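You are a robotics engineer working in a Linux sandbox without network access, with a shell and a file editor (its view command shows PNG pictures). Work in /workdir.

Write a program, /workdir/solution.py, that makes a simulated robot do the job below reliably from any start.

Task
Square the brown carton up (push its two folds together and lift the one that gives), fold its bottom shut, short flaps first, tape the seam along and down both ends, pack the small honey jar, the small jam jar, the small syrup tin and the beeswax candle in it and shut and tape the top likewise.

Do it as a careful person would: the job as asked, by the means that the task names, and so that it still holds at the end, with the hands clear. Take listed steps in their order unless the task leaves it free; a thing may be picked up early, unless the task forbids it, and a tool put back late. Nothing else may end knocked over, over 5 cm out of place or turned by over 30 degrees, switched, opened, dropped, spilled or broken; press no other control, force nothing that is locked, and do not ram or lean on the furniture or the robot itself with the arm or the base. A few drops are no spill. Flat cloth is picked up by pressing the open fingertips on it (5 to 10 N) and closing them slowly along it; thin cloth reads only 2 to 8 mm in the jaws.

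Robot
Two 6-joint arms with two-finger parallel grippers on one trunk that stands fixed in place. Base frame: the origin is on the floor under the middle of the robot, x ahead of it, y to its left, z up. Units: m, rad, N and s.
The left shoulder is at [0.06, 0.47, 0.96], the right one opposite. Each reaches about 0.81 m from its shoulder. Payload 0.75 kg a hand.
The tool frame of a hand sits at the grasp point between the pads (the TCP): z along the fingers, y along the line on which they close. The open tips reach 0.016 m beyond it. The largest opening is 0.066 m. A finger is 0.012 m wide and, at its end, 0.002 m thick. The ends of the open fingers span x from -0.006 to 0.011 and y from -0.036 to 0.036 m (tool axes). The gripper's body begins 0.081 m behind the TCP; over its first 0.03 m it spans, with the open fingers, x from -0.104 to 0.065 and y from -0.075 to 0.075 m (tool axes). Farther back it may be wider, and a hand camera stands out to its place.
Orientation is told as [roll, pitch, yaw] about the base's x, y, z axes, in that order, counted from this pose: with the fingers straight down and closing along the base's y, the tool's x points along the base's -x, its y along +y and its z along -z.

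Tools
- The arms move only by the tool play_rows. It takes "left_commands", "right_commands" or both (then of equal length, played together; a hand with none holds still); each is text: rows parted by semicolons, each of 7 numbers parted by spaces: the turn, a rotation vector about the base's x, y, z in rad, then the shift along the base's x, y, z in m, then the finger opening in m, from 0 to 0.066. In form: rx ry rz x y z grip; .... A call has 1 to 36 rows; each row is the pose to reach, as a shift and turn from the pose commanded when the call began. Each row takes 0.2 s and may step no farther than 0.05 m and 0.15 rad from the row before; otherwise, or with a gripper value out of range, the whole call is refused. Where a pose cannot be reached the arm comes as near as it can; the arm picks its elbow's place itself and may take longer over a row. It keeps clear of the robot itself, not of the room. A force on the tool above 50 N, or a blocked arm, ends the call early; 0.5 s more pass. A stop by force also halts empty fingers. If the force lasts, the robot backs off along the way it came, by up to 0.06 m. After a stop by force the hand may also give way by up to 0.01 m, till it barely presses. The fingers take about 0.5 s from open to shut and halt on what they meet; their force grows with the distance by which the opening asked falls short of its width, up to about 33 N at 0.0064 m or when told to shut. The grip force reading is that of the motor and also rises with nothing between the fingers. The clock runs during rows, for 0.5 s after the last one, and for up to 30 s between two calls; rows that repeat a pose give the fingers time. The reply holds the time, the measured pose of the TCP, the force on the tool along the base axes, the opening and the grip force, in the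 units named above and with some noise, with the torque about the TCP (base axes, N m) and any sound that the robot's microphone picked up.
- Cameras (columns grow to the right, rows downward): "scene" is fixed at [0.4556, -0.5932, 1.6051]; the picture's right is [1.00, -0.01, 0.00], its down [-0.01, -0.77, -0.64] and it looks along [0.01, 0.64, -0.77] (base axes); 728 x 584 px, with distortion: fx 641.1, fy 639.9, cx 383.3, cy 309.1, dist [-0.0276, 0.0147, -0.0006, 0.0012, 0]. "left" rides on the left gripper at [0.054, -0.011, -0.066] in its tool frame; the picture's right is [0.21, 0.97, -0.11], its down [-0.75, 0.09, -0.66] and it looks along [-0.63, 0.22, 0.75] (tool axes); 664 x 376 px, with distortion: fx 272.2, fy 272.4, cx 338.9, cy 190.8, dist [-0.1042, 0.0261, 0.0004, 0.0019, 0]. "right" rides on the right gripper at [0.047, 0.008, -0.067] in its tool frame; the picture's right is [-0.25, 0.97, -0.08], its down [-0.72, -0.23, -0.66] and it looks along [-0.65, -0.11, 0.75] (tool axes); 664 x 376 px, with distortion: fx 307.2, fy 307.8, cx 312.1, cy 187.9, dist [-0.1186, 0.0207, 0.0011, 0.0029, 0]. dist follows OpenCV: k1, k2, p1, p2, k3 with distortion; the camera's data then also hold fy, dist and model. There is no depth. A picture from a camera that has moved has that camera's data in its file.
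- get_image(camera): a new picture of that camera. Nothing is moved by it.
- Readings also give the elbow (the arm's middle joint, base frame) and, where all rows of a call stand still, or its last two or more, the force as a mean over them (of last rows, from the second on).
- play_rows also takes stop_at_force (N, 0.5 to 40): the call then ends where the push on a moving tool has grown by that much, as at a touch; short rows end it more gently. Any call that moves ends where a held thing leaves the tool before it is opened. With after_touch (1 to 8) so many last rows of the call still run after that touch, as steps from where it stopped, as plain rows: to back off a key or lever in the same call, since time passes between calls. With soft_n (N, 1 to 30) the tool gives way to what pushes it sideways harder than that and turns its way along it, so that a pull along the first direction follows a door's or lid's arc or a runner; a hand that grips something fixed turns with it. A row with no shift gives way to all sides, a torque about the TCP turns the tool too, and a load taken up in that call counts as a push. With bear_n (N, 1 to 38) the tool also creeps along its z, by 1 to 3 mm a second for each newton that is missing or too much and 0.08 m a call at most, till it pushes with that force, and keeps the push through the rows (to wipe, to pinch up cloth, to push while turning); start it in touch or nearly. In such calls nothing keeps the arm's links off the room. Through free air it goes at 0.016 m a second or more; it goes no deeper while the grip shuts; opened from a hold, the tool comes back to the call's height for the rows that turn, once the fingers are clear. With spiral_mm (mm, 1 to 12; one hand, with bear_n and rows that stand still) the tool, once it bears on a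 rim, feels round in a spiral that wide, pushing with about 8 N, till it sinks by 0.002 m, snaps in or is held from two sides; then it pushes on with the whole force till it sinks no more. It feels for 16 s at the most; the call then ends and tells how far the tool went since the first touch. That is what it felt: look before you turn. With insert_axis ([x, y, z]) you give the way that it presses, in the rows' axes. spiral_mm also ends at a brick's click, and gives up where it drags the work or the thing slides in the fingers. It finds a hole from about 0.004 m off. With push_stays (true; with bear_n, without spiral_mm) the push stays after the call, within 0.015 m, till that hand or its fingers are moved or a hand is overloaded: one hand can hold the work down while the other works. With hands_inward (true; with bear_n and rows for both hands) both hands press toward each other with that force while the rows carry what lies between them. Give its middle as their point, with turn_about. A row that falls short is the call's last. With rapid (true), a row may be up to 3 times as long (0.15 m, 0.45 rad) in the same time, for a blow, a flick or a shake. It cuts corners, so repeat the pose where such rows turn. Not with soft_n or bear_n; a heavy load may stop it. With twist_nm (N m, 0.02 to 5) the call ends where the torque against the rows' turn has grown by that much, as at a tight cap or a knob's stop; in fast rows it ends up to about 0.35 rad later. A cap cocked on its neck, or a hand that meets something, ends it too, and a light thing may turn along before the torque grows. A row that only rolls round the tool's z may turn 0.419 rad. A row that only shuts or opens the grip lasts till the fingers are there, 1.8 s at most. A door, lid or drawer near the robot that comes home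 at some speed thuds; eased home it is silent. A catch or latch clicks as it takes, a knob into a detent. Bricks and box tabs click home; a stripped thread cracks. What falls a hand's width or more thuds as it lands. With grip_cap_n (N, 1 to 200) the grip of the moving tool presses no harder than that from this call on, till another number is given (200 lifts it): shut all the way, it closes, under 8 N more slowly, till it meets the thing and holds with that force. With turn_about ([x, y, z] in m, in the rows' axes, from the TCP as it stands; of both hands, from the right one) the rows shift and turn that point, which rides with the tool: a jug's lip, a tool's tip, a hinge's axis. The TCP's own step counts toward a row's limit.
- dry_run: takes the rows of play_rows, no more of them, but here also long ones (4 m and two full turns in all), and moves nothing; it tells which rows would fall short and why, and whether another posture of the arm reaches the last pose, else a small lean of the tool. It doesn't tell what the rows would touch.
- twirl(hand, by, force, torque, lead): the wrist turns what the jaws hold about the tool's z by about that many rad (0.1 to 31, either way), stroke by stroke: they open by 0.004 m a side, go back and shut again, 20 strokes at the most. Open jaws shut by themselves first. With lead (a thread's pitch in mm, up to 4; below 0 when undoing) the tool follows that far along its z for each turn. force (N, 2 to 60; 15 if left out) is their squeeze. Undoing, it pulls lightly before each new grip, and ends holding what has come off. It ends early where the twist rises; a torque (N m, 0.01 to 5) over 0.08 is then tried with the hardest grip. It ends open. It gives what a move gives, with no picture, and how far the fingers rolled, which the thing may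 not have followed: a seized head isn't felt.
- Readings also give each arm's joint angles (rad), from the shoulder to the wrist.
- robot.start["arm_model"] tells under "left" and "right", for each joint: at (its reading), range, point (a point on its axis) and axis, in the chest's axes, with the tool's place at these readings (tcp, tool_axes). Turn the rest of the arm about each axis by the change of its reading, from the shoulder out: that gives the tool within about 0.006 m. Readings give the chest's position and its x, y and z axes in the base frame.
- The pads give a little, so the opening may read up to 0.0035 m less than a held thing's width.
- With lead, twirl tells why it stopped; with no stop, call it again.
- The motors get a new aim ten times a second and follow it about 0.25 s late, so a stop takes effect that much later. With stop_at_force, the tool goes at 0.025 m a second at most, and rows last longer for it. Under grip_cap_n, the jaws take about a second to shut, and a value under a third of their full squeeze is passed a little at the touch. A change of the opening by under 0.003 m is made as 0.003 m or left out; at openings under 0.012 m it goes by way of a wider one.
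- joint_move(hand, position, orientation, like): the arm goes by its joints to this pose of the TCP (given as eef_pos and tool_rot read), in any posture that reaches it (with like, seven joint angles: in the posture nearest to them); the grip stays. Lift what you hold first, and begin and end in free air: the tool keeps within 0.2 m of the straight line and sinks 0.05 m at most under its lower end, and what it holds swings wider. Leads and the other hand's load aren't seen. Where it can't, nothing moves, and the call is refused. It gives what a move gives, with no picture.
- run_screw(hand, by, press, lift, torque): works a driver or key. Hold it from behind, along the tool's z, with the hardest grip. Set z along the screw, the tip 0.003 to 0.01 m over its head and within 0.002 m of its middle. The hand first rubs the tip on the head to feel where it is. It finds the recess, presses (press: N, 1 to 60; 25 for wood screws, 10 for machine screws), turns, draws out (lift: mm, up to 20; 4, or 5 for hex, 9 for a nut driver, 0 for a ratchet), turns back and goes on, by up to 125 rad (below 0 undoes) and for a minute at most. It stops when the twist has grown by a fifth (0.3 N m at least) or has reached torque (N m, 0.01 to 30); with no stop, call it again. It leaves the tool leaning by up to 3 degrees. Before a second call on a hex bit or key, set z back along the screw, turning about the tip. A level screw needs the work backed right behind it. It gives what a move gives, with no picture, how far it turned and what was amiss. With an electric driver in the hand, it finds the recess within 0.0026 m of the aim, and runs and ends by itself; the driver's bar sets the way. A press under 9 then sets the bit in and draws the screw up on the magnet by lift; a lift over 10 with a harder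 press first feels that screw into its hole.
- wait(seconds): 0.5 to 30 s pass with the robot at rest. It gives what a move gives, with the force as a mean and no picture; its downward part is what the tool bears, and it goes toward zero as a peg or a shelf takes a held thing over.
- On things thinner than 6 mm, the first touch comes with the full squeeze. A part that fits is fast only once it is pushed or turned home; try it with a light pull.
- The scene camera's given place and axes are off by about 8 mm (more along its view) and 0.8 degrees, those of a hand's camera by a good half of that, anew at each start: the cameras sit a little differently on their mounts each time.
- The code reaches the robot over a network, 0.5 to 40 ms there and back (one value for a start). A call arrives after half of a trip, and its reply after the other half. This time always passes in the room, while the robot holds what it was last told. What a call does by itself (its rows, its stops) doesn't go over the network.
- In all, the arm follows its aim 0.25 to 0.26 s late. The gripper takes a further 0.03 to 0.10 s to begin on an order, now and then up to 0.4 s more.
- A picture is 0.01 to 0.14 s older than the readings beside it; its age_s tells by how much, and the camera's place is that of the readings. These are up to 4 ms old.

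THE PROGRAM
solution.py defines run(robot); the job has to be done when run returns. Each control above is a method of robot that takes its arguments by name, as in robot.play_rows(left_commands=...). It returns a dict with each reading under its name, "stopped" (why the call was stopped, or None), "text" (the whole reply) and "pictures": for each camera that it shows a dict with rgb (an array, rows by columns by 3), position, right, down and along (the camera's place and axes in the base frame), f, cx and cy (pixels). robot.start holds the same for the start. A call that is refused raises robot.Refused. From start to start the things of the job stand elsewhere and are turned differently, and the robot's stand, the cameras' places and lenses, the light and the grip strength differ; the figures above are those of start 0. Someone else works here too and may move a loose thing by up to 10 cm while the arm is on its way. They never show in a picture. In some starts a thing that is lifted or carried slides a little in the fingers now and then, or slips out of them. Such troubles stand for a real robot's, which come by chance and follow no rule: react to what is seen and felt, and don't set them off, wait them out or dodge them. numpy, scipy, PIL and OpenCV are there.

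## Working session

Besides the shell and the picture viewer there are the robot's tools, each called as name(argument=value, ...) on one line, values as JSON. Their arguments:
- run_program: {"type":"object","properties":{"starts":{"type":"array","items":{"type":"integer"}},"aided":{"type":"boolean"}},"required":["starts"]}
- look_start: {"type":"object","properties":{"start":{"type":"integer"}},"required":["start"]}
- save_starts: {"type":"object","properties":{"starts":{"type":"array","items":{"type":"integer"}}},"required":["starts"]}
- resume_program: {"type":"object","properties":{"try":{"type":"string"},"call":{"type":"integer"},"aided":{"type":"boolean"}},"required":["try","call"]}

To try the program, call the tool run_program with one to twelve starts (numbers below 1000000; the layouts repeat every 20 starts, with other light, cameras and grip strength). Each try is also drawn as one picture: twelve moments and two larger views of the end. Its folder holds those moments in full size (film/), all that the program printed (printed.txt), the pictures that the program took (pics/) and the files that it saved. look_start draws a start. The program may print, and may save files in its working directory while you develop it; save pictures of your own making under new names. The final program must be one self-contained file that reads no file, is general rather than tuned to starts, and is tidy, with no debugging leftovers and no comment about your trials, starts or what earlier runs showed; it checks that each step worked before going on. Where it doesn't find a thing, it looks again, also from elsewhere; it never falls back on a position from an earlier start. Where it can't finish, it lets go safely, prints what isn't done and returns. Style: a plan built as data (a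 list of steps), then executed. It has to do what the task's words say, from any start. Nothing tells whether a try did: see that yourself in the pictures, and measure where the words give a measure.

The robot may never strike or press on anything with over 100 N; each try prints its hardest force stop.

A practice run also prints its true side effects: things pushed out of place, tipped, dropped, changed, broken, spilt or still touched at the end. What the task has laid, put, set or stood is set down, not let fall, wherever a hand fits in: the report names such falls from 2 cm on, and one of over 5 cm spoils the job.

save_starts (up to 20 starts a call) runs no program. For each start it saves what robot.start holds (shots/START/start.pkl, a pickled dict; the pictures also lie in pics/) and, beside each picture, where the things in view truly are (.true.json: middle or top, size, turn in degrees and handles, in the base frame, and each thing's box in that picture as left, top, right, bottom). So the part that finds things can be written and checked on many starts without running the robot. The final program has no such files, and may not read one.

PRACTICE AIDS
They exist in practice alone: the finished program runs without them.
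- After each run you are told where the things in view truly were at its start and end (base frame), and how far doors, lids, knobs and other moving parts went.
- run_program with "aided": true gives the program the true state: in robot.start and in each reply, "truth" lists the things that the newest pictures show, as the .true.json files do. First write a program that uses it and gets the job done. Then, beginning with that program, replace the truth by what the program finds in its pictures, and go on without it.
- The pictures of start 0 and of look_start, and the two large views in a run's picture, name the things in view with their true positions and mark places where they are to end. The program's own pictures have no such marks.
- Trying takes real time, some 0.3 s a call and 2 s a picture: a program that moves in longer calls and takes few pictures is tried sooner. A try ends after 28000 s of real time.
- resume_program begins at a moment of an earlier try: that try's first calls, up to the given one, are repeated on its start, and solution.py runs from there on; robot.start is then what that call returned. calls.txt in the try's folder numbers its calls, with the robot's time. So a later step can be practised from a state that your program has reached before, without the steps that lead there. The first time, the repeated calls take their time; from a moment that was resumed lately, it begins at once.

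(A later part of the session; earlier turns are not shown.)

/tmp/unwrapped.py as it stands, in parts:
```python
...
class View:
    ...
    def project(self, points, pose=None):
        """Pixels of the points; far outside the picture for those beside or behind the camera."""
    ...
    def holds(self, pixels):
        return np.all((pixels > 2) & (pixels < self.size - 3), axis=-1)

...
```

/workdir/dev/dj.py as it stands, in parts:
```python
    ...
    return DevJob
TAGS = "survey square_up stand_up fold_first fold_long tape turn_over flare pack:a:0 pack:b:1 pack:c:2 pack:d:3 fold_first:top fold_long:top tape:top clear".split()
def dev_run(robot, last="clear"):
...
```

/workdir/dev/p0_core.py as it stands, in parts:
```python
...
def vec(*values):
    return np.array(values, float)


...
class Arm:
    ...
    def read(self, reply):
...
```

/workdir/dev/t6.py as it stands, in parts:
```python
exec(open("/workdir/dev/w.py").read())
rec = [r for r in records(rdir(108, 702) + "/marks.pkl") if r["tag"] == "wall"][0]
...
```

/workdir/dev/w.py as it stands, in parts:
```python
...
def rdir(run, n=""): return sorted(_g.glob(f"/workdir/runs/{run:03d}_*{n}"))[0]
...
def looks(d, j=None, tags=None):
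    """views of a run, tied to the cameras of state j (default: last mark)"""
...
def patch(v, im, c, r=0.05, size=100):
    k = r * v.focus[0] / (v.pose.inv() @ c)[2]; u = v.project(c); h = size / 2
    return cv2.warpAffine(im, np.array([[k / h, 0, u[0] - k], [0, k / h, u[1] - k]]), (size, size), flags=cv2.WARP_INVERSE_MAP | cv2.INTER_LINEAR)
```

run_program(starts=[843,851,832,860,861,862,864,867,869,870])

```text
start 843: the program ran to its end; ended at 1043 s after 479 calls; force stops 0; side effects: none; picture: runs/123_start843/film.png
truly, at the start (base frame, m): brown carton middle [0.443, 0.155, 0.739], turned -91.0 degrees; small honey jar middle [0.548, -0.183, 0.772], turned 129.0 degrees; brown carton inside top [0.398, 0.155, 0.826], turned -91.0 degrees; small jam jar middle [0.333, 0.387, 0.769], turned -74.0 degrees; small syrup tin middle [0.559, 0.342, 0.773], turned 150.0 degrees; beeswax candle middle [0.485, -0.194, 0.767], turned 71.0 degrees; brown carton back bottom flap middle [0.346, -0.014, 0.749], turned to 0.0 degrees (shut 90.0, open 0.0); brown carton back wall middle [0.44, -0.015, 0.749], turned to 178.0 degrees (shut 90.0, open 0.0); brown carton back top flap middle [0.534, -0.017, 0.749], turned to 0.0 degrees (shut 90.0, open 0.0); brown carton front bottom flap middle [0.349, 0.156, 0.739], turned to 0.0 degrees (shut 90.0, open 0.0); brown carton left bottom flap middle [0.353, 0.191, 0.746], turned to 0.0 degrees (shut 90.0, open 0.0); brown carton left wall middle [0.443, 0.19, 0.746], turned to 2.0 degrees (shut 90.0, open 0.0); brown carton front top flap middle [0.537, 0.153, 0.739], turned to 0.0 degrees (shut 90.0, open 0.0); brown carton left top flap middle [0.533, 0.188, 0.746], turned to 0.0 degrees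 (shut 90.0, open 0.0); red tape gun middle [0.58, -0.313, 0.767], turned 22.0 degrees
truly, at the end (base frame, m): brown carton middle [0.464, -0.006, 0.79], turned -47.0 degrees; brown carton back wall middle [0.341, -0.128, 0.79], turned to 92.3 degrees (shut 90.0, open 0.0); brown carton back top flap middle [0.373, -0.099, 0.84], turned to 90.2 degrees (shut 90.0, open 0.0); brown carton right wall middle [0.485, -0.157, 0.79], turned to 87.7 degrees (shut 90.0, open 0.0); red tape gun middle [0.563, -0.314, 0.767], turned 29.0 degrees
truly, parts that move: brown carton back bottom flap turns from 90 (shut) to 0 (open) degrees: 0 at the start, -1.9 to 90.3 on the way, 90 at the end; brown carton back wall turns from 90 (shut) to 0 (open) degrees: 178 at the start, 81.8 to 178 on the way, 92.3 at the end; brown carton back top flap turns from 90 (shut) to 0 (open) degrees: 0 at the start, -11.5 to 90.3 on the way, 90.2 at the end; brown carton front bottom flap turns from 90 (shut) to 0 (open) degrees: 0 at the start, -1.5 to 90.3 on the way, 90 at the end; brown carton left bottom flap turns from 90 (shut) to 0 (open) degrees: 0 at the start, 0 to 144.8 on the way, 89.7 at the end; brown carton left wall turns from 90 (shut) to 0 (open) degrees: 2 at the start, 2 to 98.2 on the way, 87.7 at the end; brown carton front top flap turns from 90 (shut) to 0 (open) degrees: 0 at the start, -13.9 to 90.3 on the way, 90.3 at the end; brown carton left top flap turns from 90 (shut) to 0 (open) degrees: 0 at the start, 0 to 149.2 on the way, 90 at the end
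reached clear

start 851: the program ran to its end; ended at 1067 s after 502 calls; force stops 0; side effects: none; picture: runs/123_start851/film.png
truly, at the start (base frame, m): brown carton middle [0.381, -0.037, 0.746], turned -85.0 degrees; small honey jar middle [0.366, -0.356, 0.779], turned -151.0 degrees; brown carton inside top [0.337, -0.04, 0.833], turned -85.0 degrees; small jam jar middle [0.637, -0.384, 0.776], turned 58.0 degrees; small syrup tin middle [0.475, 0.291, 0.78], turned 8.0 degrees; beeswax candle middle [0.436, 0.157, 0.773], turned 2.0 degrees; brown carton back wall middle [0.395, -0.206, 0.756], turned to 178.0 degrees (shut 90.0, open 0.0); brown carton back bottom flap middle [0.301, -0.214, 0.756], turned to 0.0 degrees (shut 90.0, open 0.0); brown carton left bottom flap middle [0.289, -0.009, 0.753], turned to 0.0 degrees (shut 90.0, open 0.0); brown carton left wall middle [0.378, -0.002, 0.753], turned to 2.0 degrees (shut 90.0, open 0.0); brown carton front bottom flap middle [0.288, -0.044, 0.746], turned to 0.0 degrees (shut 90.0, open 0.0); brown carton back top flap middle [0.488, -0.198, 0.756], turned to 0.0 degrees (shut 90.0, open 0.0); brown carton left top flap middle [0.468, 0.006, 0.753], turned to 0.0 degrees (shut 90.0, open 0.0); brown carton front top flap middle [0.475, -0.029, 0.746], turned to 0.0 degrees (shut 90.0, open 0.0); red tape gun middle [0.387, -0.531, 0.774], turned -10.0 degrees
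truly, at the end (base frame, m): brown carton middle [0.425, -0.02, 0.797], turned -50.0 degrees; red tape gun middle [0.375, -0.522, 0.774], turned 1.0 degrees; brown carton right top flap middle [0.41, -0.14, 0.844], turned to 90.0 degrees (shut 90.0, open 0.0); brown carton back top flap middle [0.329, -0.109, 0.847], turned to 90.2 degrees (shut 90.0, open 0.0); brown carton back wall middle [0.296, -0.137, 0.797], turned to 92.3 degrees (shut 90.0, open 0.0); brown carton right wall middle [0.439, -0.172, 0.797], turned to 87.7 degrees (shut 90.0, open 0.0); brown carton back bottom flap middle [0.329, -0.109, 0.746], turned to 90.0 degrees (shut 90.0, open 0.0)
truly, parts that move: brown carton back wall turns from 90 (shut) to 0 (open) degrees: 178 at the start, 84.2 to 178 on the way, 92.3 at the end; brown carton back bottom flap turns from 90 (shut) to 0 (open) degrees: 0 at the start, -1.9 to 90.3 on the way, 90 at the end; brown carton left bottom flap turns from 90 (shut) to 0 (open) degrees: 0 at the start, 0 to 129.3 on the way, 89.7 at the end; brown carton left wall turns from 90 (shut) to 0 (open) degrees: 2 at the start, 2 to 95.8 on the way, 87.7 at the end; brown carton front bottom flap turns from 90 (shut) to 0 (open) degrees: 0 at the start, -1.5 to 90.3 on the way, 90 at the end; brown carton back top flap turns from 90 (shut) to 0 (open) degrees: 0 at the start, -11.8 to 90.3 on the way, 90.2 at the end; brown carton left top flap turns from 90 (shut) to 0 (open) degrees: 0 at the start, 0 to 148.6 on the way, 90 at the end; brown carton front top flap turns from 90 (shut) to 0 (open) degrees: 0 at the start, -14.6 to 90.3 on the way, 90.3 at the end
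reached clear

start 832: the program ran to its end; ended at 1034 s after 493 calls; force stops 0; side effects: none; picture: runs/123_start832/film.png
truly, at the start (base frame, m): brown carton middle [0.47, -0.013, 0.735], turned -87.0 degrees; small honey jar middle [0.598, 0.182, 0.767], turned -10.0 degrees; brown carton inside top [0.426, -0.016, 0.822], turned -87.0 degrees; small jam jar middle [0.678, -0.378, 0.764], turned 4.0 degrees; small syrup tin middle [0.472, -0.345, 0.769], turned -77.0 degrees; beeswax candle middle [0.684, 0.157, 0.763], turned -61.0 degrees; brown carton back bottom flap middle [0.387, -0.189, 0.745], turned to 0.0 degrees (shut 90.0, open 0.0); brown carton back wall middle [0.48, -0.183, 0.745], turned to 178.0 degrees (shut 90.0, open 0.0); brown carton front bottom flap middle [0.377, -0.019, 0.735], turned to 0.0 degrees (shut 90.0, open 0.0); brown carton left bottom flap middle [0.378, 0.016, 0.742], turned to 0.0 degrees (shut 90.0, open 0.0); brown carton left wall middle [0.468, 0.022, 0.742], turned to 2.0 degrees (shut 90.0, open 0.0); brown carton back top flap middle [0.574, -0.177, 0.745], turned to 0.0 degrees (shut 90.0, open 0.0); brown carton front top flap middle [0.564, -0.008, 0.735], turned to 0.0 degrees (shut 90.0, open 0.0); brown carton left top flap middle [0.558, 0.027, 0.742], turned to 0.0 degrees (shut 90.0, open 0.0)
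truly, at the end (base frame, m): brown carton middle [0.507, -0.002, 0.786], turned -47.0 degrees; brown carton back wall middle [0.383, -0.123, 0.786], turned to 91.1 degrees (shut 90.0, open 0.0); brown carton back top flap middle [0.414, -0.093, 0.836], turned to 90.2 degrees (shut 90.0, open 0.0); red tape gun middle [0.6, -0.526, 0.762], turned 52.0 degrees; brown carton right top flap middle [0.498, -0.12, 0.832], turned to 90.0 degrees (shut 90.0, open 0.0)
truly, parts that move: brown carton back bottom flap turns from 90 (shut) to 0 (open) degrees: 0 at the start, -1.9 to 90.3 on the way, 90 at the end; brown carton back wall turns from 90 (shut) to 0 (open) degrees: 178 at the start, 85.4 to 178 on the way, 91.1 at the end; brown carton front bottom flap turns from 90 (shut) to 0 (open) degrees: 0 at the start, -1.5 to 90.3 on the way, 90 at the end; brown carton left bottom flap turns from 90 (shut) to 0 (open) degrees: 0 at the start, 0 to 148.6 on the way, 89.7 at the end; brown carton left wall turns from 90 (shut) to 0 (open) degrees: 2 at the start, 2 to 94.6 on the way, 88.9 at the end; brown carton back top flap turns from 90 (shut) to 0 (open) degrees: 0 at the start, -11.3 to 90.3 on the way, 90.2 at the end; brown carton front top flap turns from 90 (shut) to 0 (open) degrees: 0 at the start, -10.2 to 90.3 on the way, 90.3 at the end; brown carton left top flap turns from 90 (shut) to 0 (open) degrees: 0 at the start, -0.1 to 149.1 on the way, 90 at the end
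reached clear

start 860: the program ran to its end; ended at 997 s after 476 calls; force stops 1, the hardest at 54 N; side effects: none; picture: runs/123_start860/film.png
truly, at the start (base frame, m): brown carton middle [0.456, 0.081, 0.743], turned -80.0 degrees; small honey jar middle [0.403, 0.283, 0.775], turned 103.0 degrees; brown carton inside top [0.412, 0.073, 0.829], turned -80.0 degrees; small jam jar middle [0.425, -0.256, 0.772], turned 124.0 degrees; small syrup tin middle [0.517, 0.371, 0.776], turned 4.0 degrees; beeswax candle middle [0.571, -0.24, 0.769], turned -100.0 degrees; brown carton back bottom flap middle [0.392, -0.102, 0.753], turned to 0.0 degrees (shut 90.0, open 0.0); brown carton back wall middle [0.485, -0.087, 0.753], turned to 178.0 degrees (shut 90.0, open 0.0); brown carton left bottom flap middle [0.362, 0.101, 0.75], turned to 0.0 degrees (shut 90.0, open 0.0); brown carton front bottom flap middle [0.364, 0.065, 0.743], turned to 0.0 degrees (shut 90.0, open 0.0); brown carton left wall middle [0.451, 0.116, 0.75], turned to 2.0 degrees (shut 90.0, open 0.0); brown carton back top flap middle [0.577, -0.071, 0.753], turned to 0.0 degrees (shut 90.0, open 0.0); brown carton left top flap middle [0.539, 0.131, 0.75], turned to 0.0 degrees (shut 90.0, open 0.0); brown carton front top flap middle [0.549, 0.097, 0.743], turned to 0.0 degrees (shut 90.0, open 0.0)
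truly, at the end (base frame, m): brown carton middle [0.503, -0.055, 0.793], turned -92.0 degrees; small honey jar middle [0.456, -0.13, 0.782], turned 142.0 degrees; small jam jar middle [0.385, -0.117, 0.779], turned -86.0 degrees; small syrup tin middle [0.454, -0.052, 0.78], turned 68.0 degrees; beeswax candle middle [0.381, -0.044, 0.773], turned 51.0 degrees; brown carton right top flap middle [0.412, -0.177, 0.883], turned to 0.1 degrees (shut 90.0, open 0.0); brown carton right wall middle [0.411, -0.177, 0.793], turned to 87.8 degrees (shut 90.0, open 0.0); brown carton back top flap middle [0.321, -0.054, 0.886], turned to -10.8 degrees (shut 90.0, open 0.0); brown carton right bottom flap middle [0.412, -0.134, 0.746], turned to 89.7 degrees (shut 90.0, open 0.0)
truly, parts that move: brown carton back bottom flap turns from 90 (shut) to 0 (open) degrees: 0 at the start, -1.3 to 90.3 on the way, 90 at the end; brown carton back wall turns from 90 (shut) to 0 (open) degrees: 178 at the start, 83.9 to 178 on the way, 92.2 at the end; brown carton left bottom flap turns from 90 (shut) to 0 (open) degrees: 0 at the start, 0 to 146.8 on the way, 89.7 at the end; brown carton front bottom flap turns from 90 (shut) to 0 (open) degrees: 0 at the start, -1.4 to 90.3 on the way, 90 at the end; brown carton left wall turns from 90 (shut) to 0 (open) degrees: 2 at the start, 2 to 96.1 on the way, 87.8 at the end; brown carton back top flap turns from 90 (shut) to 0 (open) degrees: 0 at the start, -10.9 to 1.8 on the way, -10.8 at the end; brown carton left top flap turns from 90 (shut) to 0 (open) degrees: 0 at the start, 0 to 149.9 on the way, 82 at the end; brown carton front top flap turns from 90 (shut) to 0 (open) degrees: 0 at the start, -12.6 to 2.3 on the way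, -10.6 at the end
Could not square the carton up: the move was stopped in row 5 (left hand): the force on the tool passed its limit at 54 N (the readings are from after the stop); the commanded pose is now the measured one
Could not pack the jam jar: the move was stopped in row 5 (right hand): the held thing left the tool; the commanded pose is now the measured one
Could not fold the top's first short flap: the far flap stands at 128 degrees
Could not fold the top's first short flap: the right hand finds no way to do it
Could not fold the top's first short flap: the right hand finds no way to do it
Could not fold the top's first short flap: the right hand finds no way to do it
Could not fold the top's first short flap: the right hand finds no way to do it
NOT DONE fold_first:top

start 861: the program ran to its end; ended at 992 s after 467 calls; force stops 0; side effects: none; picture: runs/123_start861/film.png
truly, at the start (base frame, m): brown carton middle [0.487, 0.015, 0.733], turned -91.0 degrees; small honey jar middle [0.301, -0.303, 0.765], turned -161.0 degrees; brown carton inside top [0.443, 0.015, 0.819], turned -91.0 degrees; small jam jar middle [0.469, 0.222, 0.762], turned 89.0 degrees; small syrup tin middle [0.363, 0.241, 0.766], turned 18.0 degrees; beeswax candle middle [0.487, -0.315, 0.76], turned 67.0 degrees; brown carton back bottom flap middle [0.391, -0.154, 0.742], turned to 0.0 degrees (shut 90.0, open 0.0); brown carton back wall middle [0.485, -0.155, 0.742], turned to 178.0 degrees (shut 90.0, open 0.0); brown carton left bottom flap middle [0.398, 0.051, 0.74], turned to 0.0 degrees (shut 90.0, open 0.0); brown carton front bottom flap middle [0.394, 0.016, 0.733], turned to 0.0 degrees (shut 90.0, open 0.0); brown carton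 back top flap middle [0.579, -0.156, 0.742], turned to 0.0 degrees (shut 90.0, open 0.0); brown carton left wall middle [0.488, 0.05, 0.74], turned to 2.0 degrees (shut 90.0, open 0.0); brown carton left top flap middle [0.578, 0.049, 0.74], turned to 0.0 degrees (shut 90.0, open 0.0); brown carton front top flap middle [0.581, 0.013, 0.733], turned to 0.0 degrees (shut 90.0, open 0.0); red tape gun middle [0.509, -0.492, 0.76], turned -28.0 degrees
truly, at the end (base frame, m): brown carton middle [0.464, -0.004, 0.783], turned -47.0 degrees; red tape gun middle [0.504, -0.49, 0.76], turned -28.0 degrees; brown carton back wall middle [0.338, -0.123, 0.783], turned to 90.6 degrees (shut 90.0, open 0.0); brown carton back top flap middle [0.369, -0.094, 0.834], turned to 90.2 degrees (shut 90.0, open 0.0); brown carton right top flap middle [0.454, -0.122, 0.83], turned to 90.0 degrees (shut 90.0, open 0.0); brown carton right wall middle [0.484, -0.153, 0.783], turned to 89.4 degrees (shut 90.0, open 0.0)
truly, parts that move: brown carton back bottom flap turns from 90 (shut) to 0 (open) degrees: 0 at the start, -1.1 to 90.3 on the way, 90 at the end; brown carton back wall turns from 90 (shut) to 0 (open) degrees: 178 at the start, 85 to 178 on the way, 90.6 at the end; brown carton left bottom flap turns from 90 (shut) to 0 (open) degrees: 0 at the start, 0 to 148.1 on the way, 89.7 at the end; brown carton front bottom flap turns from 90 (shut) to 0 (open) degrees: 0 at the start, 0 to 90.3 on the way, 90 at the end; brown carton back top flap turns from 90 (shut) to 0 (open) degrees: 0 at the start, -10.5 to 90.3 on the way, 90.2 at the end; brown carton left wall turns from 90 (shut) to 0 (open) degrees: 2 at the start, 2 to 95 on the way, 89.4 at the end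; brown carton left top flap turns from 90 (shut) to 0 (open) degrees: 0 at the start, 0 to 149.2 on the way, 90 at the end; brown carton front top flap turns from 90 (shut) to 0 (open) degrees: 0 at the start, -11.9 to 90.3 on the way, 90.3 at the end
reached clear

start 862: the program ran to its end; ended at 977 s after 458 calls; force stops 0; side effects: none; picture: runs/123_start862/film.png
truly, at the start (base frame, m): brown carton middle [0.409, 0.028, 0.732], turned -103.0 degrees; small honey jar middle [0.533, 0.169, 0.765], turned -66.0 degrees; brown carton inside top [0.365, 0.039, 0.819], turned -103.0 degrees; small jam jar middle [0.449, -0.395, 0.762], turned 15.0 degrees; small syrup tin middle [0.36, 0.229, 0.766], turned 24.0 degrees; beeswax candle middle [0.287, -0.338, 0.759], turned -17.0 degrees; brown carton back wall middle [0.37, -0.137, 0.742], turned to 178.0 degrees (shut 90.0, open 0.0); brown carton back top flap middle [0.461, -0.158, 0.742], turned to 0.0 degrees (shut 90.0, open 0.0); brown carton back bottom flap middle [0.279, -0.116, 0.742], turned to 0.0 degrees (shut 90.0, open 0.0); brown carton front top flap middle [0.5, 0.007, 0.732], turned to 0.0 degrees (shut 90.0, open 0.0); brown carton left bottom flap middle [0.329, 0.083, 0.739], turned to 0.0 degrees (shut 90.0, open 0.0); brown carton left wall middle [0.417, 0.063, 0.739], turned to 2.0 degrees (shut 90.0, open 0.0); brown carton front bottom flap middle [0.317, 0.05, 0.732], turned to 0.0 degrees (shut 90.0, open 0.0); brown carton left top flap middle [0.504, 0.042, 0.739], turned to 0.0 degrees (shut 90.0, open 0.0); carton leaflet middle [0.69, -0.249, 0.863], turned -95.0 degrees; red tape gun middle [0.369, -0.524, 0.76], turned -56.0 degrees
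truly, at the end (base frame, m): brown carton middle [0.418, -0.023, 0.783], turned -51.0 degrees; red tape gun middle [0.366, -0.525, 0.76], turned -56.0 degrees; brown carton right top flap middle [0.4, -0.142, 0.83], turned to 90.0 degrees (shut 90.0, open 0.0); brown carton back top flap middle [0.319, -0.108, 0.834], turned to 90.2 degrees (shut 90.0, open 0.0); brown carton right wall middle [0.428, -0.175, 0.783], turned to 88.3 degrees (shut 90.0, open 0.0); brown carton back wall middle [0.286, -0.135, 0.783], turned to 91.7 degrees (shut 90.0, open 0.0)
truly, parts that move: brown carton back wall turns from 90 (shut) to 0 (open) degrees: 178 at the start, 84.2 to 178 on the way, 91.7 at the end; brown carton back top flap turns from 90 (shut) to 0 (open) degrees: 0 at the start, -11.3 to 90.3 on the way, 90.2 at the end; brown carton back bottom flap turns from 90 (shut) to 0 (open) degrees: 0 at the start, -1.6 to 90.3 on the way, 90 at the end; brown carton front top flap turns from 90 (shut) to 0 (open) degrees: 0 at the start, -12 to 90.3 on the way, 90.3 at the end; brown carton left bottom flap turns from 90 (shut) to 0 (open) degrees: 0 at the start, 0 to 137.2 on the way, 89.7 at the end; brown carton left wall turns from 90 (shut) to 0 (open) degrees: 2 at the start, 2 to 95.8 on the way, 88.3 at the end; brown carton front bottom flap turns from 90 (shut) to 0 (open) degrees: 0 at the start, -0.6 to 90.3 on the way, 90 at the end; brown carton left top flap turns from 90 (shut) to 0 (open) degrees: 0 at the start, 0 to 148.3 on the way, 90 at the end
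reached clear

start 864: the program ran to its end; ended at 848 s after 466 calls; force stops 0; side effects: gift syrup was dropped, not set down; small syrup tin was let fall 5 cm into its place; picture: runs/123_start864/film.png
truly, at the start (base frame, m): brown carton middle [0.47, 0.139, 0.745], turned -92.0 degrees; small honey jar middle [0.519, -0.234, 0.778], turned -9.0 degrees; brown carton inside top [0.426, 0.141, 0.832], turned -92.0 degrees; small jam jar middle [0.287, 0.295, 0.775], turned -81.0 degrees; small syrup tin middle [0.471, 0.38, 0.779], turned 126.0 degrees; beeswax candle middle [0.35, -0.257, 0.773], turned 48.0 degrees; brown carton back bottom flap middle [0.37, -0.027, 0.755], turned to 0.0 degrees (shut 90.0, open 0.0); brown carton right bottom flap middle [0.372, -0.062, 0.748], turned to -0.0 degrees (shut 90.0, open 0.0); brown carton back wall middle [0.464, -0.031, 0.755], turned to 178.0 degrees (shut 90.0, open 0.0); brown carton right wall middle [0.462, -0.066, 0.748], turned to 2.0 degrees (shut 90.0, open 0.0); brown carton left bottom flap middle [0.382, 0.178, 0.752], turned to 0.0 degrees (shut 90.0, open 0.0); brown carton left wall middle [0.472, 0.174, 0.752], turned to 2.0 degrees (shut 90.0, open 0.0); brown carton right top flap middle [0.552, -0.069, 0.748], turned to -0.0 degrees (shut 90.0, open 0.0); brown carton back top flap middle [0.557, -0.034, 0.755], turned to 0.0 degrees (shut 90.0, open 0.0); brown carton front bottom flap middle [0.376, 0.143, 0.745], turned to 0.0 degrees (shut 90.0, open 0.0); brown carton left top flap middle [0.561, 0.171, 0.752], turned to 0.0 degrees (shut 90.0, open 0.0)
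truly, at the end (base frame, m): brown carton middle [0.502, 0.054, 0.796], turned -93.0 degrees; small syrup tin middle [0.359, 0.329, 0.762], turned 164.0 degrees; beeswax candle middle [0.345, -0.382, 0.773], turned 48.0 degrees; brown carton left top flap middle [0.422, 0.177, 0.886], turned to -0.0 degrees (shut 90.0, open 0.0); red tape gun middle [0.478, -0.412, 0.773], turned 23.0 degrees; brown carton left wall middle [0.422, 0.177, 0.796], turned to 88.0 degrees (shut 90.0, open 0.0); brown carton right top flap middle [0.41, -0.066, 0.886], turned to 0.0 degrees (shut 90.0, open 0.0)
truly, parts that move: brown carton back bottom flap turns from 90 (shut) to 0 (open) degrees: 0 at the start, -1.9 to 90.3 on the way, 90.2 at the end; brown carton right bottom flap turns from 90 (shut) to 0 (open) degrees: -0 at the start, -0 to 96.3 on the way, 89.9 at the end; brown carton back wall turns from 90 (shut) to 0 (open) degrees: 178 at the start, 83.5 to 178 on the way, 92 at the end; brown carton right wall turns from 90 (shut) to 0 (open) degrees: 2 at the start, 2 to 96.5 on the way, 88 at the end; brown carton left bottom flap turns from 90 (shut) to 0 (open) degrees: 0 at the start, 0 to 140.4 on the way, 89.9 at the end; brown carton left wall turns from 90 (shut) to 0 (open) degrees: 2 at the start, 2 to 96.5 on the way, 88 at the end; brown carton right top flap turns from 90 (shut) to 0 (open) degrees: -0 at the start, -0 to -0 on the way, 0 at the end; brown carton back top flap turns from 90 (shut) to 0 (open) degrees: 0 at the start, -11.7 to 4.3 on the way, -11.7 at the end
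Could not pack the syrup tin: the move was stopped in row 5 (left hand): the held thing left the tool; the commanded pose is now the measured one
Could not take the hands clear: the syrup tin is not to be seen
Could not pack the syrup tin: the syrup tin is not to be seen
Could not pack the syrup tin: the syrup tin is not to be seen
Could not pack the syrup tin: the syrup tin is not to be seen
Could not pack the syrup tin: the syrup tin is not to be seen
NOT DONE pack:c:2

start 867: the program ran to its end; ended at 952 s after 447 calls; force stops 0; side effects: none; picture: runs/123_start867/film.png
truly, at the start (base frame, m): small honey jar middle [0.351, 0.247, 0.775], turned -174.0 degrees; brown carton inside top [0.392, 0.017, 0.829], turned -102.0 degrees; small jam jar middle [0.483, 0.26, 0.772], turned 170.0 degrees; small syrup tin middle [0.303, -0.389, 0.776], turned 125.0 degrees; beeswax candle middle [0.565, -0.293, 0.77], turned 32.0 degrees; brown carton left bottom flap middle [0.354, 0.061, 0.75], turned to 0.0 degrees (shut 90.0, open 0.0); brown carton left wall middle [0.442, 0.042, 0.75], turned to 2.0 degrees (shut 90.0, open 0.0); brown carton front bottom flap middle [0.343, 0.027, 0.743], turned to 0.0 degrees (shut 90.0, open 0.0); brown carton back wall middle [0.4, -0.158, 0.752], turned to 178.0 degrees (shut 90.0, open 0.0); brown carton back bottom flap middle [0.308, -0.139, 0.752], turned to 0.0 degrees (shut 90.0, open 0.0); brown carton left top flap middle [0.53, 0.024, 0.75], turned to 0.0 degrees (shut 90.0, open 0.0); brown carton back top flap middle [0.492, -0.178, 0.752], turned to 0.0 degrees (shut 90.0, open 0.0); brown carton front top flap middle [0.527, -0.011, 0.743], turned to 0.0 degrees (shut 90.0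, open 0.0); carton leaflet middle [0.757, 0.004, 0.874], turned -78.0 degrees; red tape gun middle [0.522, -0.478, 0.77], turned -63.0 degrees
truly, at the end (base frame, m): brown carton middle [0.474, -0.008, 0.793], turned -44.0 degrees; red tape gun middle [0.52, -0.478, 0.77], turned -62.0 degrees; brown carton back wall middle [0.356, -0.136, 0.793], turned to 91.3 degrees (shut 90.0, open 0.0); brown carton back top flap middle [0.386, -0.105, 0.844], turned to 90.2 degrees (shut 90.0, open 0.0); brown carton right wall middle [0.503, -0.157, 0.793], turned to 88.7 degrees (shut 90.0, open 0.0)
truly, parts that move: brown carton left bottom flap turns from 90 (shut) to 0 (open) degrees: 0 at the start, 0 to 141.6 on the way, 89.7 at the end; brown carton left wall turns from 90 (shut) to 0 (open) degrees: 2 at the start, 2 to 96.9 on the way, 88.7 at the end; brown carton front bottom flap turns from 90 (shut) to 0 (open) degrees: 0 at the start, 0 to 90.3 on the way, 90 at the end; brown carton back wall turns from 90 (shut) to 0 (open) degrees: 178 at the start, 83.1 to 178 on the way, 91.3 at the end; brown carton back bottom flap turns from 90 (shut) to 0 (open) degrees: 0 at the start, -2.2 to 90.3 on the way, 90 at the end; brown carton left top flap turns from 90 (shut) to 0 (open) degrees: 0 at the start, 0 to 148.6 on the way, 90 at the end; brown carton back top flap turns from 90 (shut) to 0 (open) degrees: 0 at the start, -11.8 to 90.3 on the way, 90.2 at the end; brown carton front top flap turns from 90 (shut) to 0 (open) degrees: 0 at the start, -13 to 90.3 on the way, 90.3 at the end
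reached clear

start 869: the program ran to its end; ended at 955 s after 458 calls; force stops 0; side effects: none; picture: runs/123_start869/film.png
truly, at the start (base frame, m): brown carton middle [0.429, 0.01, 0.743], turned -112.0 degrees; small honey jar middle [0.387, 0.233, 0.775], turned -74.0 degrees; brown carton inside top [0.387, 0.027, 0.829], turned -112.0 degrees; small jam jar middle [0.466, 0.24, 0.772], turned -72.0 degrees; small syrup tin middle [0.367, -0.34, 0.776], turned -41.0 degrees; beeswax candle middle [0.488, -0.382, 0.771], turned 66.0 degrees; brown carton back wall middle [0.364, -0.147, 0.752], turned to 178.0 degrees (shut 90.0, open 0.0); brown carton back bottom flap middle [0.277, -0.111, 0.752], turned to 0.0 degrees (shut 90.0, open 0.0); brown carton back top flap middle [0.451, -0.183, 0.752], turned to 0.0 degrees (shut 90.0, open 0.0); brown carton left bottom flap middle [0.359, 0.077, 0.749], turned to 0.0 degrees (shut 90.0, open 0.0); brown carton front bottom flap middle [0.342, 0.046, 0.743], turned to 0.0 degrees (shut 90.0, open 0.0); brown carton left wall middle [0.442, 0.042, 0.749], turned to 2.0 degrees (shut 90.0, open 0.0); brown carton front top flap middle [0.515, -0.026, 0.743], turned to 0.0 degrees (shut 90.0, open 0.0); brown carton left top flap middle [0.525, 0.008, 0.749], turned to 0.0 degrees (shut 90.0, open 0.0)
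truly, at the end (base frame, m): brown carton middle [0.446, -0.019, 0.793], turned -55.0 degrees; red tape gun middle [0.479, -0.531, 0.77], turned -55.0 degrees; brown carton right top flap middle [0.42, -0.137, 0.84], turned to 90.0 degrees (shut 90.0, open 0.0); brown carton back top flap middle [0.342, -0.098, 0.844], turned to 90.2 degrees (shut 90.0, open 0.0); brown carton right wall middle [0.446, -0.171, 0.793], turned to 87.7 degrees (shut 90.0, open 0.0); brown carton back wall middle [0.307, -0.123, 0.793], turned to 92.3 degrees (shut 90.0, open 0.0)
truly, parts that move: brown carton back wall turns from 90 (shut) to 0 (open) degrees: 178 at the start, 83.8 to 178 on the way, 92.3 at the end; brown carton back bottom flap turns from 90 (shut) to 0 (open) degrees: 0 at the start, -2.2 to 90.3 on the way, 90 at the end; brown carton back top flap turns from 90 (shut) to 0 (open) degrees: 0 at the start, -11.7 to 90.3 on the way, 90.2 at the end; brown carton left bottom flap turns from 90 (shut) to 0 (open) degrees: 0 at the start, 0 to 139.9 on the way, 89.7 at the end; brown carton front bottom flap turns from 90 (shut) to 0 (open) degrees: 0 at the start, -1 to 90.3 on the way, 90 at the end; brown carton left wall turns from 90 (shut) to 0 (open) degrees: 2 at the start, 2 to 96.2 on the way, 87.7 at the end; brown carton front top flap turns from 90 (shut) to 0 (open) degrees: 0 at the start, -12.9 to 90.3 on the way, 90.3 at the end; brown carton left top flap turns from 90 (shut) to 0 (open) degrees: 0 at the start, 0 to 147.7 on the way, 90 at the end
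reached clear

start 870: the program ran to its end; ended at 984 s after 459 calls; force stops 0; side effects: none; picture: runs/123_start870/film.png
truly, at the start (base frame, m): brown carton middle [0.432, 0.001, 0.741], turned -101.0 degrees; small honey jar middle [0.551, -0.329, 0.773], turned -87.0 degrees; brown carton inside top [0.389, 0.01, 0.827], turned -101.0 degrees; small jam jar middle [0.328, 0.307, 0.77], turned -108.0 degrees; small syrup tin middle [0.553, 0.255, 0.774], turned 112.0 degrees; beeswax candle middle [0.384, -0.319, 0.768], turned -48.0 degrees; brown carton back wall middle [0.399, -0.165, 0.75], turned to 178.0 degrees (shut 90.0, open 0.0); brown carton back bottom flap middle [0.307, -0.147, 0.75], turned to 0.0 degrees (shut 90.0, open 0.0); brown carton back top flap middle [0.491, -0.184, 0.75], turned to 0.0 degrees (shut 90.0, open 0.0); brown carton left bottom flap middle [0.351, 0.054, 0.747], turned to 0.0 degrees (shut 90.0, open 0.0); brown carton front bottom flap middle [0.34, 0.02, 0.741], turned to 0.0 degrees (shut 90.0, open 0.0); brown carton left wall middle [0.439, 0.036, 0.747], turned to 2.0 degrees (shut 90.0, open 0.0); brown carton front top flap middle [0.524, -0.017, 0.741], turned to 0.0 degrees (shut 90.0, open 0.0); brown carton left top flap middle [0.527, 0.018, 0.747], turned to 0.0 degrees (shut 90.0, open 0.0); red tape gun middle [0.409, -0.478, 0.768], turned -16.0 degrees; carton leaflet middle [0.743, -0.152, 0.871], turned -99.0 degrees
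truly, at the end (base frame, m): brown carton middle [0.445, -0.012, 0.791], turned -47.0 degrees; red tape gun middle [0.407, -0.48, 0.768], turned -16.0 degrees; brown carton back top flap middle [0.354, -0.106, 0.842], turned to 90.2 degrees (shut 90.0, open 0.0); brown carton back wall middle [0.322, -0.135, 0.791], turned to 91.8 degrees (shut 90.0, open 0.0); brown carton right top flap middle [0.437, -0.132, 0.838], turned to 90.0 degrees (shut 90.0, open 0.0); brown carton right wall middle [0.467, -0.162, 0.791], turned to 88.2 degrees (shut 90.0, open 0.0)
truly, parts that move: brown carton back wall turns from 90 (shut) to 0 (open) degrees: 178 at the start, 85.3 to 178 on the way, 91.8 at the end; brown carton back bottom flap turns from 90 (shut) to 0 (open) degrees: 0 at the start, -1 to 90.3 on the way, 90 at the end; brown carton back top flap turns from 90 (shut) to 0 (open) degrees: 0 at the start, -10.3 to 90.3 on the way, 90.2 at the end; brown carton left bottom flap turns from 90 (shut) to 0 (open) degrees: 0 at the start, 0 to 138.7 on the way, 89.7 at the end; brown carton front bottom flap turns from 90 (shut) to 0 (open) degrees: 0 at the start, 0 to 90.3 on the way, 90 at the end; brown carton left wall turns from 90 (shut) to 0 (open) degrees: 2 at the start, 2 to 94.7 on the way, 88.2 at the end; brown carton front top flap turns from 90 (shut) to 0 (open) degrees: 0 at the start, -10.5 to 90.3 on the way, 90.3 at the end; brown carton left top flap turns from 90 (shut) to 0 (open) degrees: 0 at the start, 0 to 149 on the way, 90 at the end
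reached clear
```

```bash
cd /workdir; grep -H -E "left the tool|left the fingers|not to be seen" runs/{09[6-9],1[0-2][0-9]}_*/printed.txt | sed 's/runs\///; s/\/printed.txt:Could not//; s/the move was stopped in//; s/; the commanded.*//' | uniq | cut -c1-130; sed -n '1,/^class Thing/p' dev/p3_things.py; cat dev/p1_sight.py; grep -n "def colour_classes" -B14 -A14 dev/p2_flat.py dev/p3_things.py | cut -d- -f3- | head -60
```

```text
097_start302 tape the bottom: the carton is not to be seen as it should be
097_start304 tape the bottom: the carton is not to be seen as it should be
098_start311 pack the jam jar: the move was stopped (stopped in row 1 (right hand): the held thing left the tool
098_start311 tape the top: the move was stopped (stopped in row 6 (right hand): the held thing left the tool
102_start405 tape the bottom:  row 7 (right hand): the held thing left the tool
104_start506 square the carton up:  row 5 (right hand): the held thing left the tool
104_start506 square the carton up:  row 7 (right hand): the held thing left the tool
106_start600 pack the candle:  row 1 (right hand): the held thing left the tool
107_start705 square the carton up:  row 1 (left hand): the held thing left the tool
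107_start717 pack the candle:  row 6 (left hand): the held thing left the tool
107_start717 tape the top:  row 9 (right hand): the held thing left the tool
114_start807 tape the top:  row 7 (right hand): the held thing left the tool
118_start826 pack the honey jar:  row 2 (right hand): the held thing left the tool
118_start826 pack the syrup tin:  row 4 (left hand): the held thing left the tool
123_start860 pack the jam jar:  row 5 (right hand): the held thing left the tool
123_start864 pack the syrup tin:  row 5 (left hand): the held thing left the tool
123_start864 take the hands clear: the syrup tin is not to be seen
123_start864 pack the syrup tin: the syrup tin is not to be seen


# ---------------------------------------------------------------- loose things

def colour_classes(tones):
    redness, yellowness, light = np.moveaxis(tones, -1, 0)
    return {"red": redness - 0.5 * yellowness > 0.5,
            "yellow": (redness + yellowness + 0.6 * light.clip(0) > 0.95) & (yellowness > redness) & (redness > 0),
            "green": (redness < -0.13) & (yellowness > 0.05),
            "white": greyness(tones) & (light > 0.15)}


def ring(radius, height, x=0.0, y=0.0, count=12):
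    angles = np.arange(count) * 2 * np.pi / count
    return np.column_stack([x + radius * np.cos(angles), y + radius * np.sin(angles), np.full(count, height)])


def stroke(start, end, count=8):
    return np.linspace(start, end, count)


class Solid:
    """A box; with a radius, grown by that much round its upright edges."""

    def __init__(self, pose, half, radius=0.0):
        self.pose, self.half, self.radius = pose, np.array(half, float), radius

    def distance(self, points):
        x, y, z = np.moveaxis(np.abs((points - self.pose.p) @ self.pose.R) - self.half, -1, 0)
        return self.corner(self.corner(x, y) - self.radius, z)

    def hides(self, points, eye):
        """Whether the lines from the eye to the points pass through its box."""
        start, ways = self.pose.inv() @ eye, (points - eye) @ self.pose.R + 1e-9
        ends = np.stack([(self.half - start) / ways, (-self.half - start) / ways])
        enter, leave = ends.min(axis=0).max(axis=-1), ends.max(axis=0).min(axis=-1)
        return (0 < enter) & (enter < leave) & (leave < 1 - 0.003 / np.linalg.norm(ways, axis=-1))

    @staticmethod
    def corner(a, b):
        return np.where((a > 0) & (b > 0), np.hypot(a, b), np.maximum(a, b))


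def in_sight(points, eye, solids):
    return ~np.any([solid.hides(points, eye) for solid in solids], axis=0)


class Part:
    """An upright part of a thing: a box of size (length, width), or a cylinder of size (diameter,)."""

    def __init__(self, size, low, high, x=0.0, y=0.0, shows=True):
        self.size, self.low, self.high, self.middle, self.shows = size, low, high, vec(x, y, 0), shows
        if len(size) == 1:
            self.corners = ring(size[0] * 0.503, 0, x, y, 28)
        else:
            ends = self.middle + vec(*size, 0) / 2 * [(1, 1, 0), (-1, 1, 0), (-1, -1, 0), (1, -1, 0), (1, 1, 0)]
            self.corners = np.vstack([stroke(a, b, round(norm(b - a) / 0.006) + 1)[1:] for a, b in zip(ends, ends[1:])])

    def solid(self, frame):
        pose, height = frame @ Pose(self.middle + Z * (self.low + self.high) / 2), self.high - self.low
        if len(self.size) == 1:
            return Solid(pose, (0, 0, height / 2), self.size[0] / 2)
        return Solid(pose, vec(*self.size, height) / 2)

    def outline(self, eye):
        """Points on the edges that show from the eye, each with the ways along the edge and out from it."""
        along = np.roll(self.corners, -1, axis=0) - self.corners
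        middles = self.corners + along / 2
        along /= np.linalg.norm(along, axis=1, keepdims=True)
        out = np.cross(along, Z)
        facing = np.sum((eye - middles) * out, axis=1) > 0
        rows = [np.hstack([middles + Z * self.high, along, out])[facing | (eye[2] > self.high)],
                np.hstack([middles + Z * self.low, along, out])[facing | (eye[2] < self.low)]]
        for i in np.flatnonzero(facing != np.roll(facing, 1)):
            rows += [np.r_[self.corners[i] + Z * z, Z, out[i]] for z in np.arange(self.low + 0.004, self.high - 0.002, 0.006)]
        return np.vstack(rows)


class Thing:


# ---------------------------------------------------------------- cameras

CARD_TONE = vec(0.19, 0.31, 0.15)


class Camera:
    """A camera, and what is learnt about it: how it truly sits and in what tone it shows the card."""

    def __init__(self, name, arm=None):
        self.name, self.arm = name, arm
        self.errors = np.zeros(6)
        self.cast = np.zeros(3)


class View:
    """One picture, and where it was taken from."""

    def __init__(self, camera, picture):
        self.camera = camera
        u, _, v = np.linalg.svd(np.column_stack([picture["right"], picture["down"], picture["along"]]))
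        self.mount = Pose(picture["position"], u @ v)
        if camera.arm:
            self.mount, self.q = camera.arm.reading.inv() @ self.mount, camera.arm.q
        self.focus = vec(picture["f"], picture.get("fy", picture["f"]))
        self.centre = vec(picture["cx"], picture["cy"])
        self.lens = np.array(picture.get("dist", np.zeros(5)), float)
        self.rgb = np.asarray(picture["rgb"])
        self.smooth = cv2.GaussianBlur(self.rgb.astype(np.float32), (0, 0), 0.8)
        self.size = vec(*self.rgb.shape[1::-1])
        self.free = None

    @property
    def pose(self):
        arm, errors = self.camera.arm, self.camera.errors
        holder = arm.place(self.q) @ TIP.inv() if arm else Pose()
        return holder @ self.mount @ Pose(errors[:3], rotv(errors[3:]))

    def project(self, points, pose=None):
        """Pixels of the points; far outside the picture for those beside or behind the camera."""
        local = (pose or self.pose).inv() @ points
        ahead = local[..., 2] > 0.4 * np.linalg.norm(local, axis=-1)
        x, y = np.moveaxis(local[..., :2] / np.where(ahead, local[..., 2], 1.0)[..., None], -1, 0)
        k1, k2, p1, p2, k3 = self.lens
        r = x * x + y * y
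        swell = 1 + r * (k1 + r * (k2 + r * k3))
        bent = np.stack([x * swell + 2 * p1 * x * y + p2 * (r + 2 * x * x),
                         y * swell + 2 * p2 * x * y + p1 * (r + 2 * y * y)], -1)
        return np.where(ahead[..., None], bent * self.focus + self.centre, -1e4)

    def holds(self, pixels):
        return np.all((pixels > 2) & (pixels < self.size - 3), axis=-1)

    def shows(self, pixels):
        """Whether the pixels lie in the picture and off the robot, which is the grey that reaches in from its border."""
        if self.free is None:
            tones = self.tones(lattice(*map(np.arange, self.size)))
            grey = (greyness(tones) & (tones[..., 2] < 0.15)).astype(np.uint8)
            _, patches = cv2.connectedComponents(np.pad(cv2.morphologyEx(grey, cv2.MORPH_OPEN, np.ones((5, 5))), 1, constant_values=1))
            self.free = cv2.dilate((patches == patches[0, 0]).astype(np.uint8), np.ones((7, 7)))[1:-1, 1:-1] == 0
        return self.free[tuple(np.moveaxis(np.clip(pixels + 0.5, 0, self.size - 1).astype(int), -1, 0))]

    def colours(self, pixels):
        flat = pixels.reshape(-1, 2).astype(np.float32)
        rows = np.resize(flat, (len(flat) // 256 + 1, 256, 2))
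        colours = cv2.remap(self.smooth, rows, None, cv2.INTER_LINEAR, borderMode=cv2.BORDER_REPLICATE)
        return colours.reshape(-1, 3)[:len(flat)].reshape(*pixels.shape[:-1], 3)

    def tones(self, pixels):
        """Logs of red over green, of green over blue and of the brightness, without the camera's cast."""
        red, green, blue = np.moveaxis(np.log(self.colours(pixels) + 4), -1, 0)
        return np.stack([red - green, green - blue, green - math.log(128)], -1) - self.camera.cast


# ---------------------------------------------------------------- loose things

dev/p3_things.py:5:def colour_classes(tones):
    redness, yellowness, light = np.moveaxis(tones, -1, 0)
    return {"red": redness - 0.5 * yellowness > 0.5,
            "yellow": (redness + yellowness + 0.6 * light.clip(0) > 0.95) & (yellowness > redness) & (redness > 0),
            "green": (redness < -0.13) & (yellowness > 0.05),
            "white": greyness(tones) & (light > 0.15)}


def ring(radius, height, x=0.0, y=0.0, count=12):
    angles = np.arange(count) * 2 * np.pi / count
    return np.column_stack([x + radius * np.cos(angles), y + radius * np.sin(angles), np.full(count, height)])


def stroke(start, end, count=8):
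    return np.linspace(start, end, count)
```

```bash
cd /workdir/dev; cat > /tmp/c.py <<'E'
exec(open("/workdir/dev/w.py").read())
d=rdir(123,"864"); j,V=looks(d,tags=["pack:b:1"])
print([(v.n,v.camera.name[0]) for v in V][:14], j.level)
c=vec(0.359,0.329,0.762); ims=[]
for v in V[2:11]:
    if v.holds(v.project(c)): ims.append(patch(v,v.rgb[...,::-1],c,0.07,250))
cv2.imwrite("/workdir/my/a.png",np.hstack(ims))
E
python3 /tmp/c.py; awk '$1=="L" && $2>=305 && $2<=330' ../runs/123_start864/trace.txt | cut -c1-120; grep -n -B3 -A5 "picked syrup" ../runs/123_start864/notes.txt | tail -12 | cut -c1-150
```

```text
[(316, 'l'), (317, 's'), (319, 'l'), (320, 's'), (321, 's'), (323, 'l'), (325, 'l'), (327, 'l'), (328, 's'), (335, 's'), (338, 'l'), (340, 'l'), (342, 'l'), (344, 'l')] 0.7442058884967678
L 305 (383,4,804) (-2,1,-7) q(-76,82,118,-68,110,156) (0,1,0,0,0,1) F(0,0,-1) w0.0512/33
L 306 (385,3,810) (-3,1,-9) q(-75,81,118,-68,110,155) (0,2,0,0,0,0) F(1,-2,-11) w0.0512/33
L 307 (384,6,786) (-2,-1,1) q(-75,85,119,-68,107,157) (0,-1,1,-1,0,0) F(-4,5,5) w0.0512/33
L 308 (381,6,837) (-2,0,-5) q(-76,77,117,-65,116,151) (0,1,0,0,0,0) F(0,-1,-6) w0.0623/0
L 309 (383,4,966) (-1,-1,-4) q(-76,67,91,-61,146,133) (0,1,0,0,0,0) F(0,-1,-4) w0.0623/0
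L 310 (302,223,1012) (2,1,0) q(-73,-24,196,-16,113,15) (0,0,0,0,0,0) F(6,-5,2) w0.0659/0
L 312 (302,223,1012) (2,1,0) q(-73,-24,196,-16,113,15) (1,0,0,0,0,0) F(8,-6,2) w0.0659/0
L 315 (373,478,850) (0,0,-3) q(39,1,238,-87,77,181) (0,1,0,-1,0,1) F(2,0,4) w0.0580/0
L 318 (418,416,850) (0,-1,-1) q(4,47,166,-38,146,258) (0,0,0,0,0,0) F(-10,0,0) w0.0659/0
L 322 (400,300,1030) (0,0,-1) q(-43,7,153,-10,155,-52) (0,0,0,0,0,1) F(2,0,-4) w0.0659/0
L 324 (300,440,1030) (-1,-2,-1) q(-16,-50,210,-1,140,-61) (-1,0,0,0,0,-1) F(7,-2,4) w0.0659/0
L 326 (411,378,850) (-1,1,0) q(-4,46,169,-42,143,251) (0,0,0,0,0,0) F(-10,0,1) w0.0659/0
L 329 (401,369,824) (-2,0,-2) q(-8,49,173,-40,137,257) (0,0,1,0,-1,0) F(1,0,2) w0.0659/0
L 330 (403,370,826) (0,0,-2) q(-8,49,172,-40,137,257) (0,0,0,0,-1,0) F(-9,0,1) w0.0659/0
13-put candle (-1,-3,1)
14-MARK parked call 90 t=134.9
--
195-again 2 False syrup tin 0.59
196-again 3 True syrup tin 1.19
197-again 2 True syrup tin 0.70
198:picked syrup tin left w0.052 score 0.70 32.7
199-TEXT 333 stopped in row 5 (left hand): the held thing left the tool; the commanded pose is now the measured one
200-TROUBLE pack the syrup tin [2139, 235, 273, 2299, 1205] the move was stopped in row 5 (left hand): the held thing left the tool; the commanded pos
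201-again 3 False syrup tin 0.47
202-again 4 False syrup tin 0.54
203-again 5 False syrup tin 0.52
```

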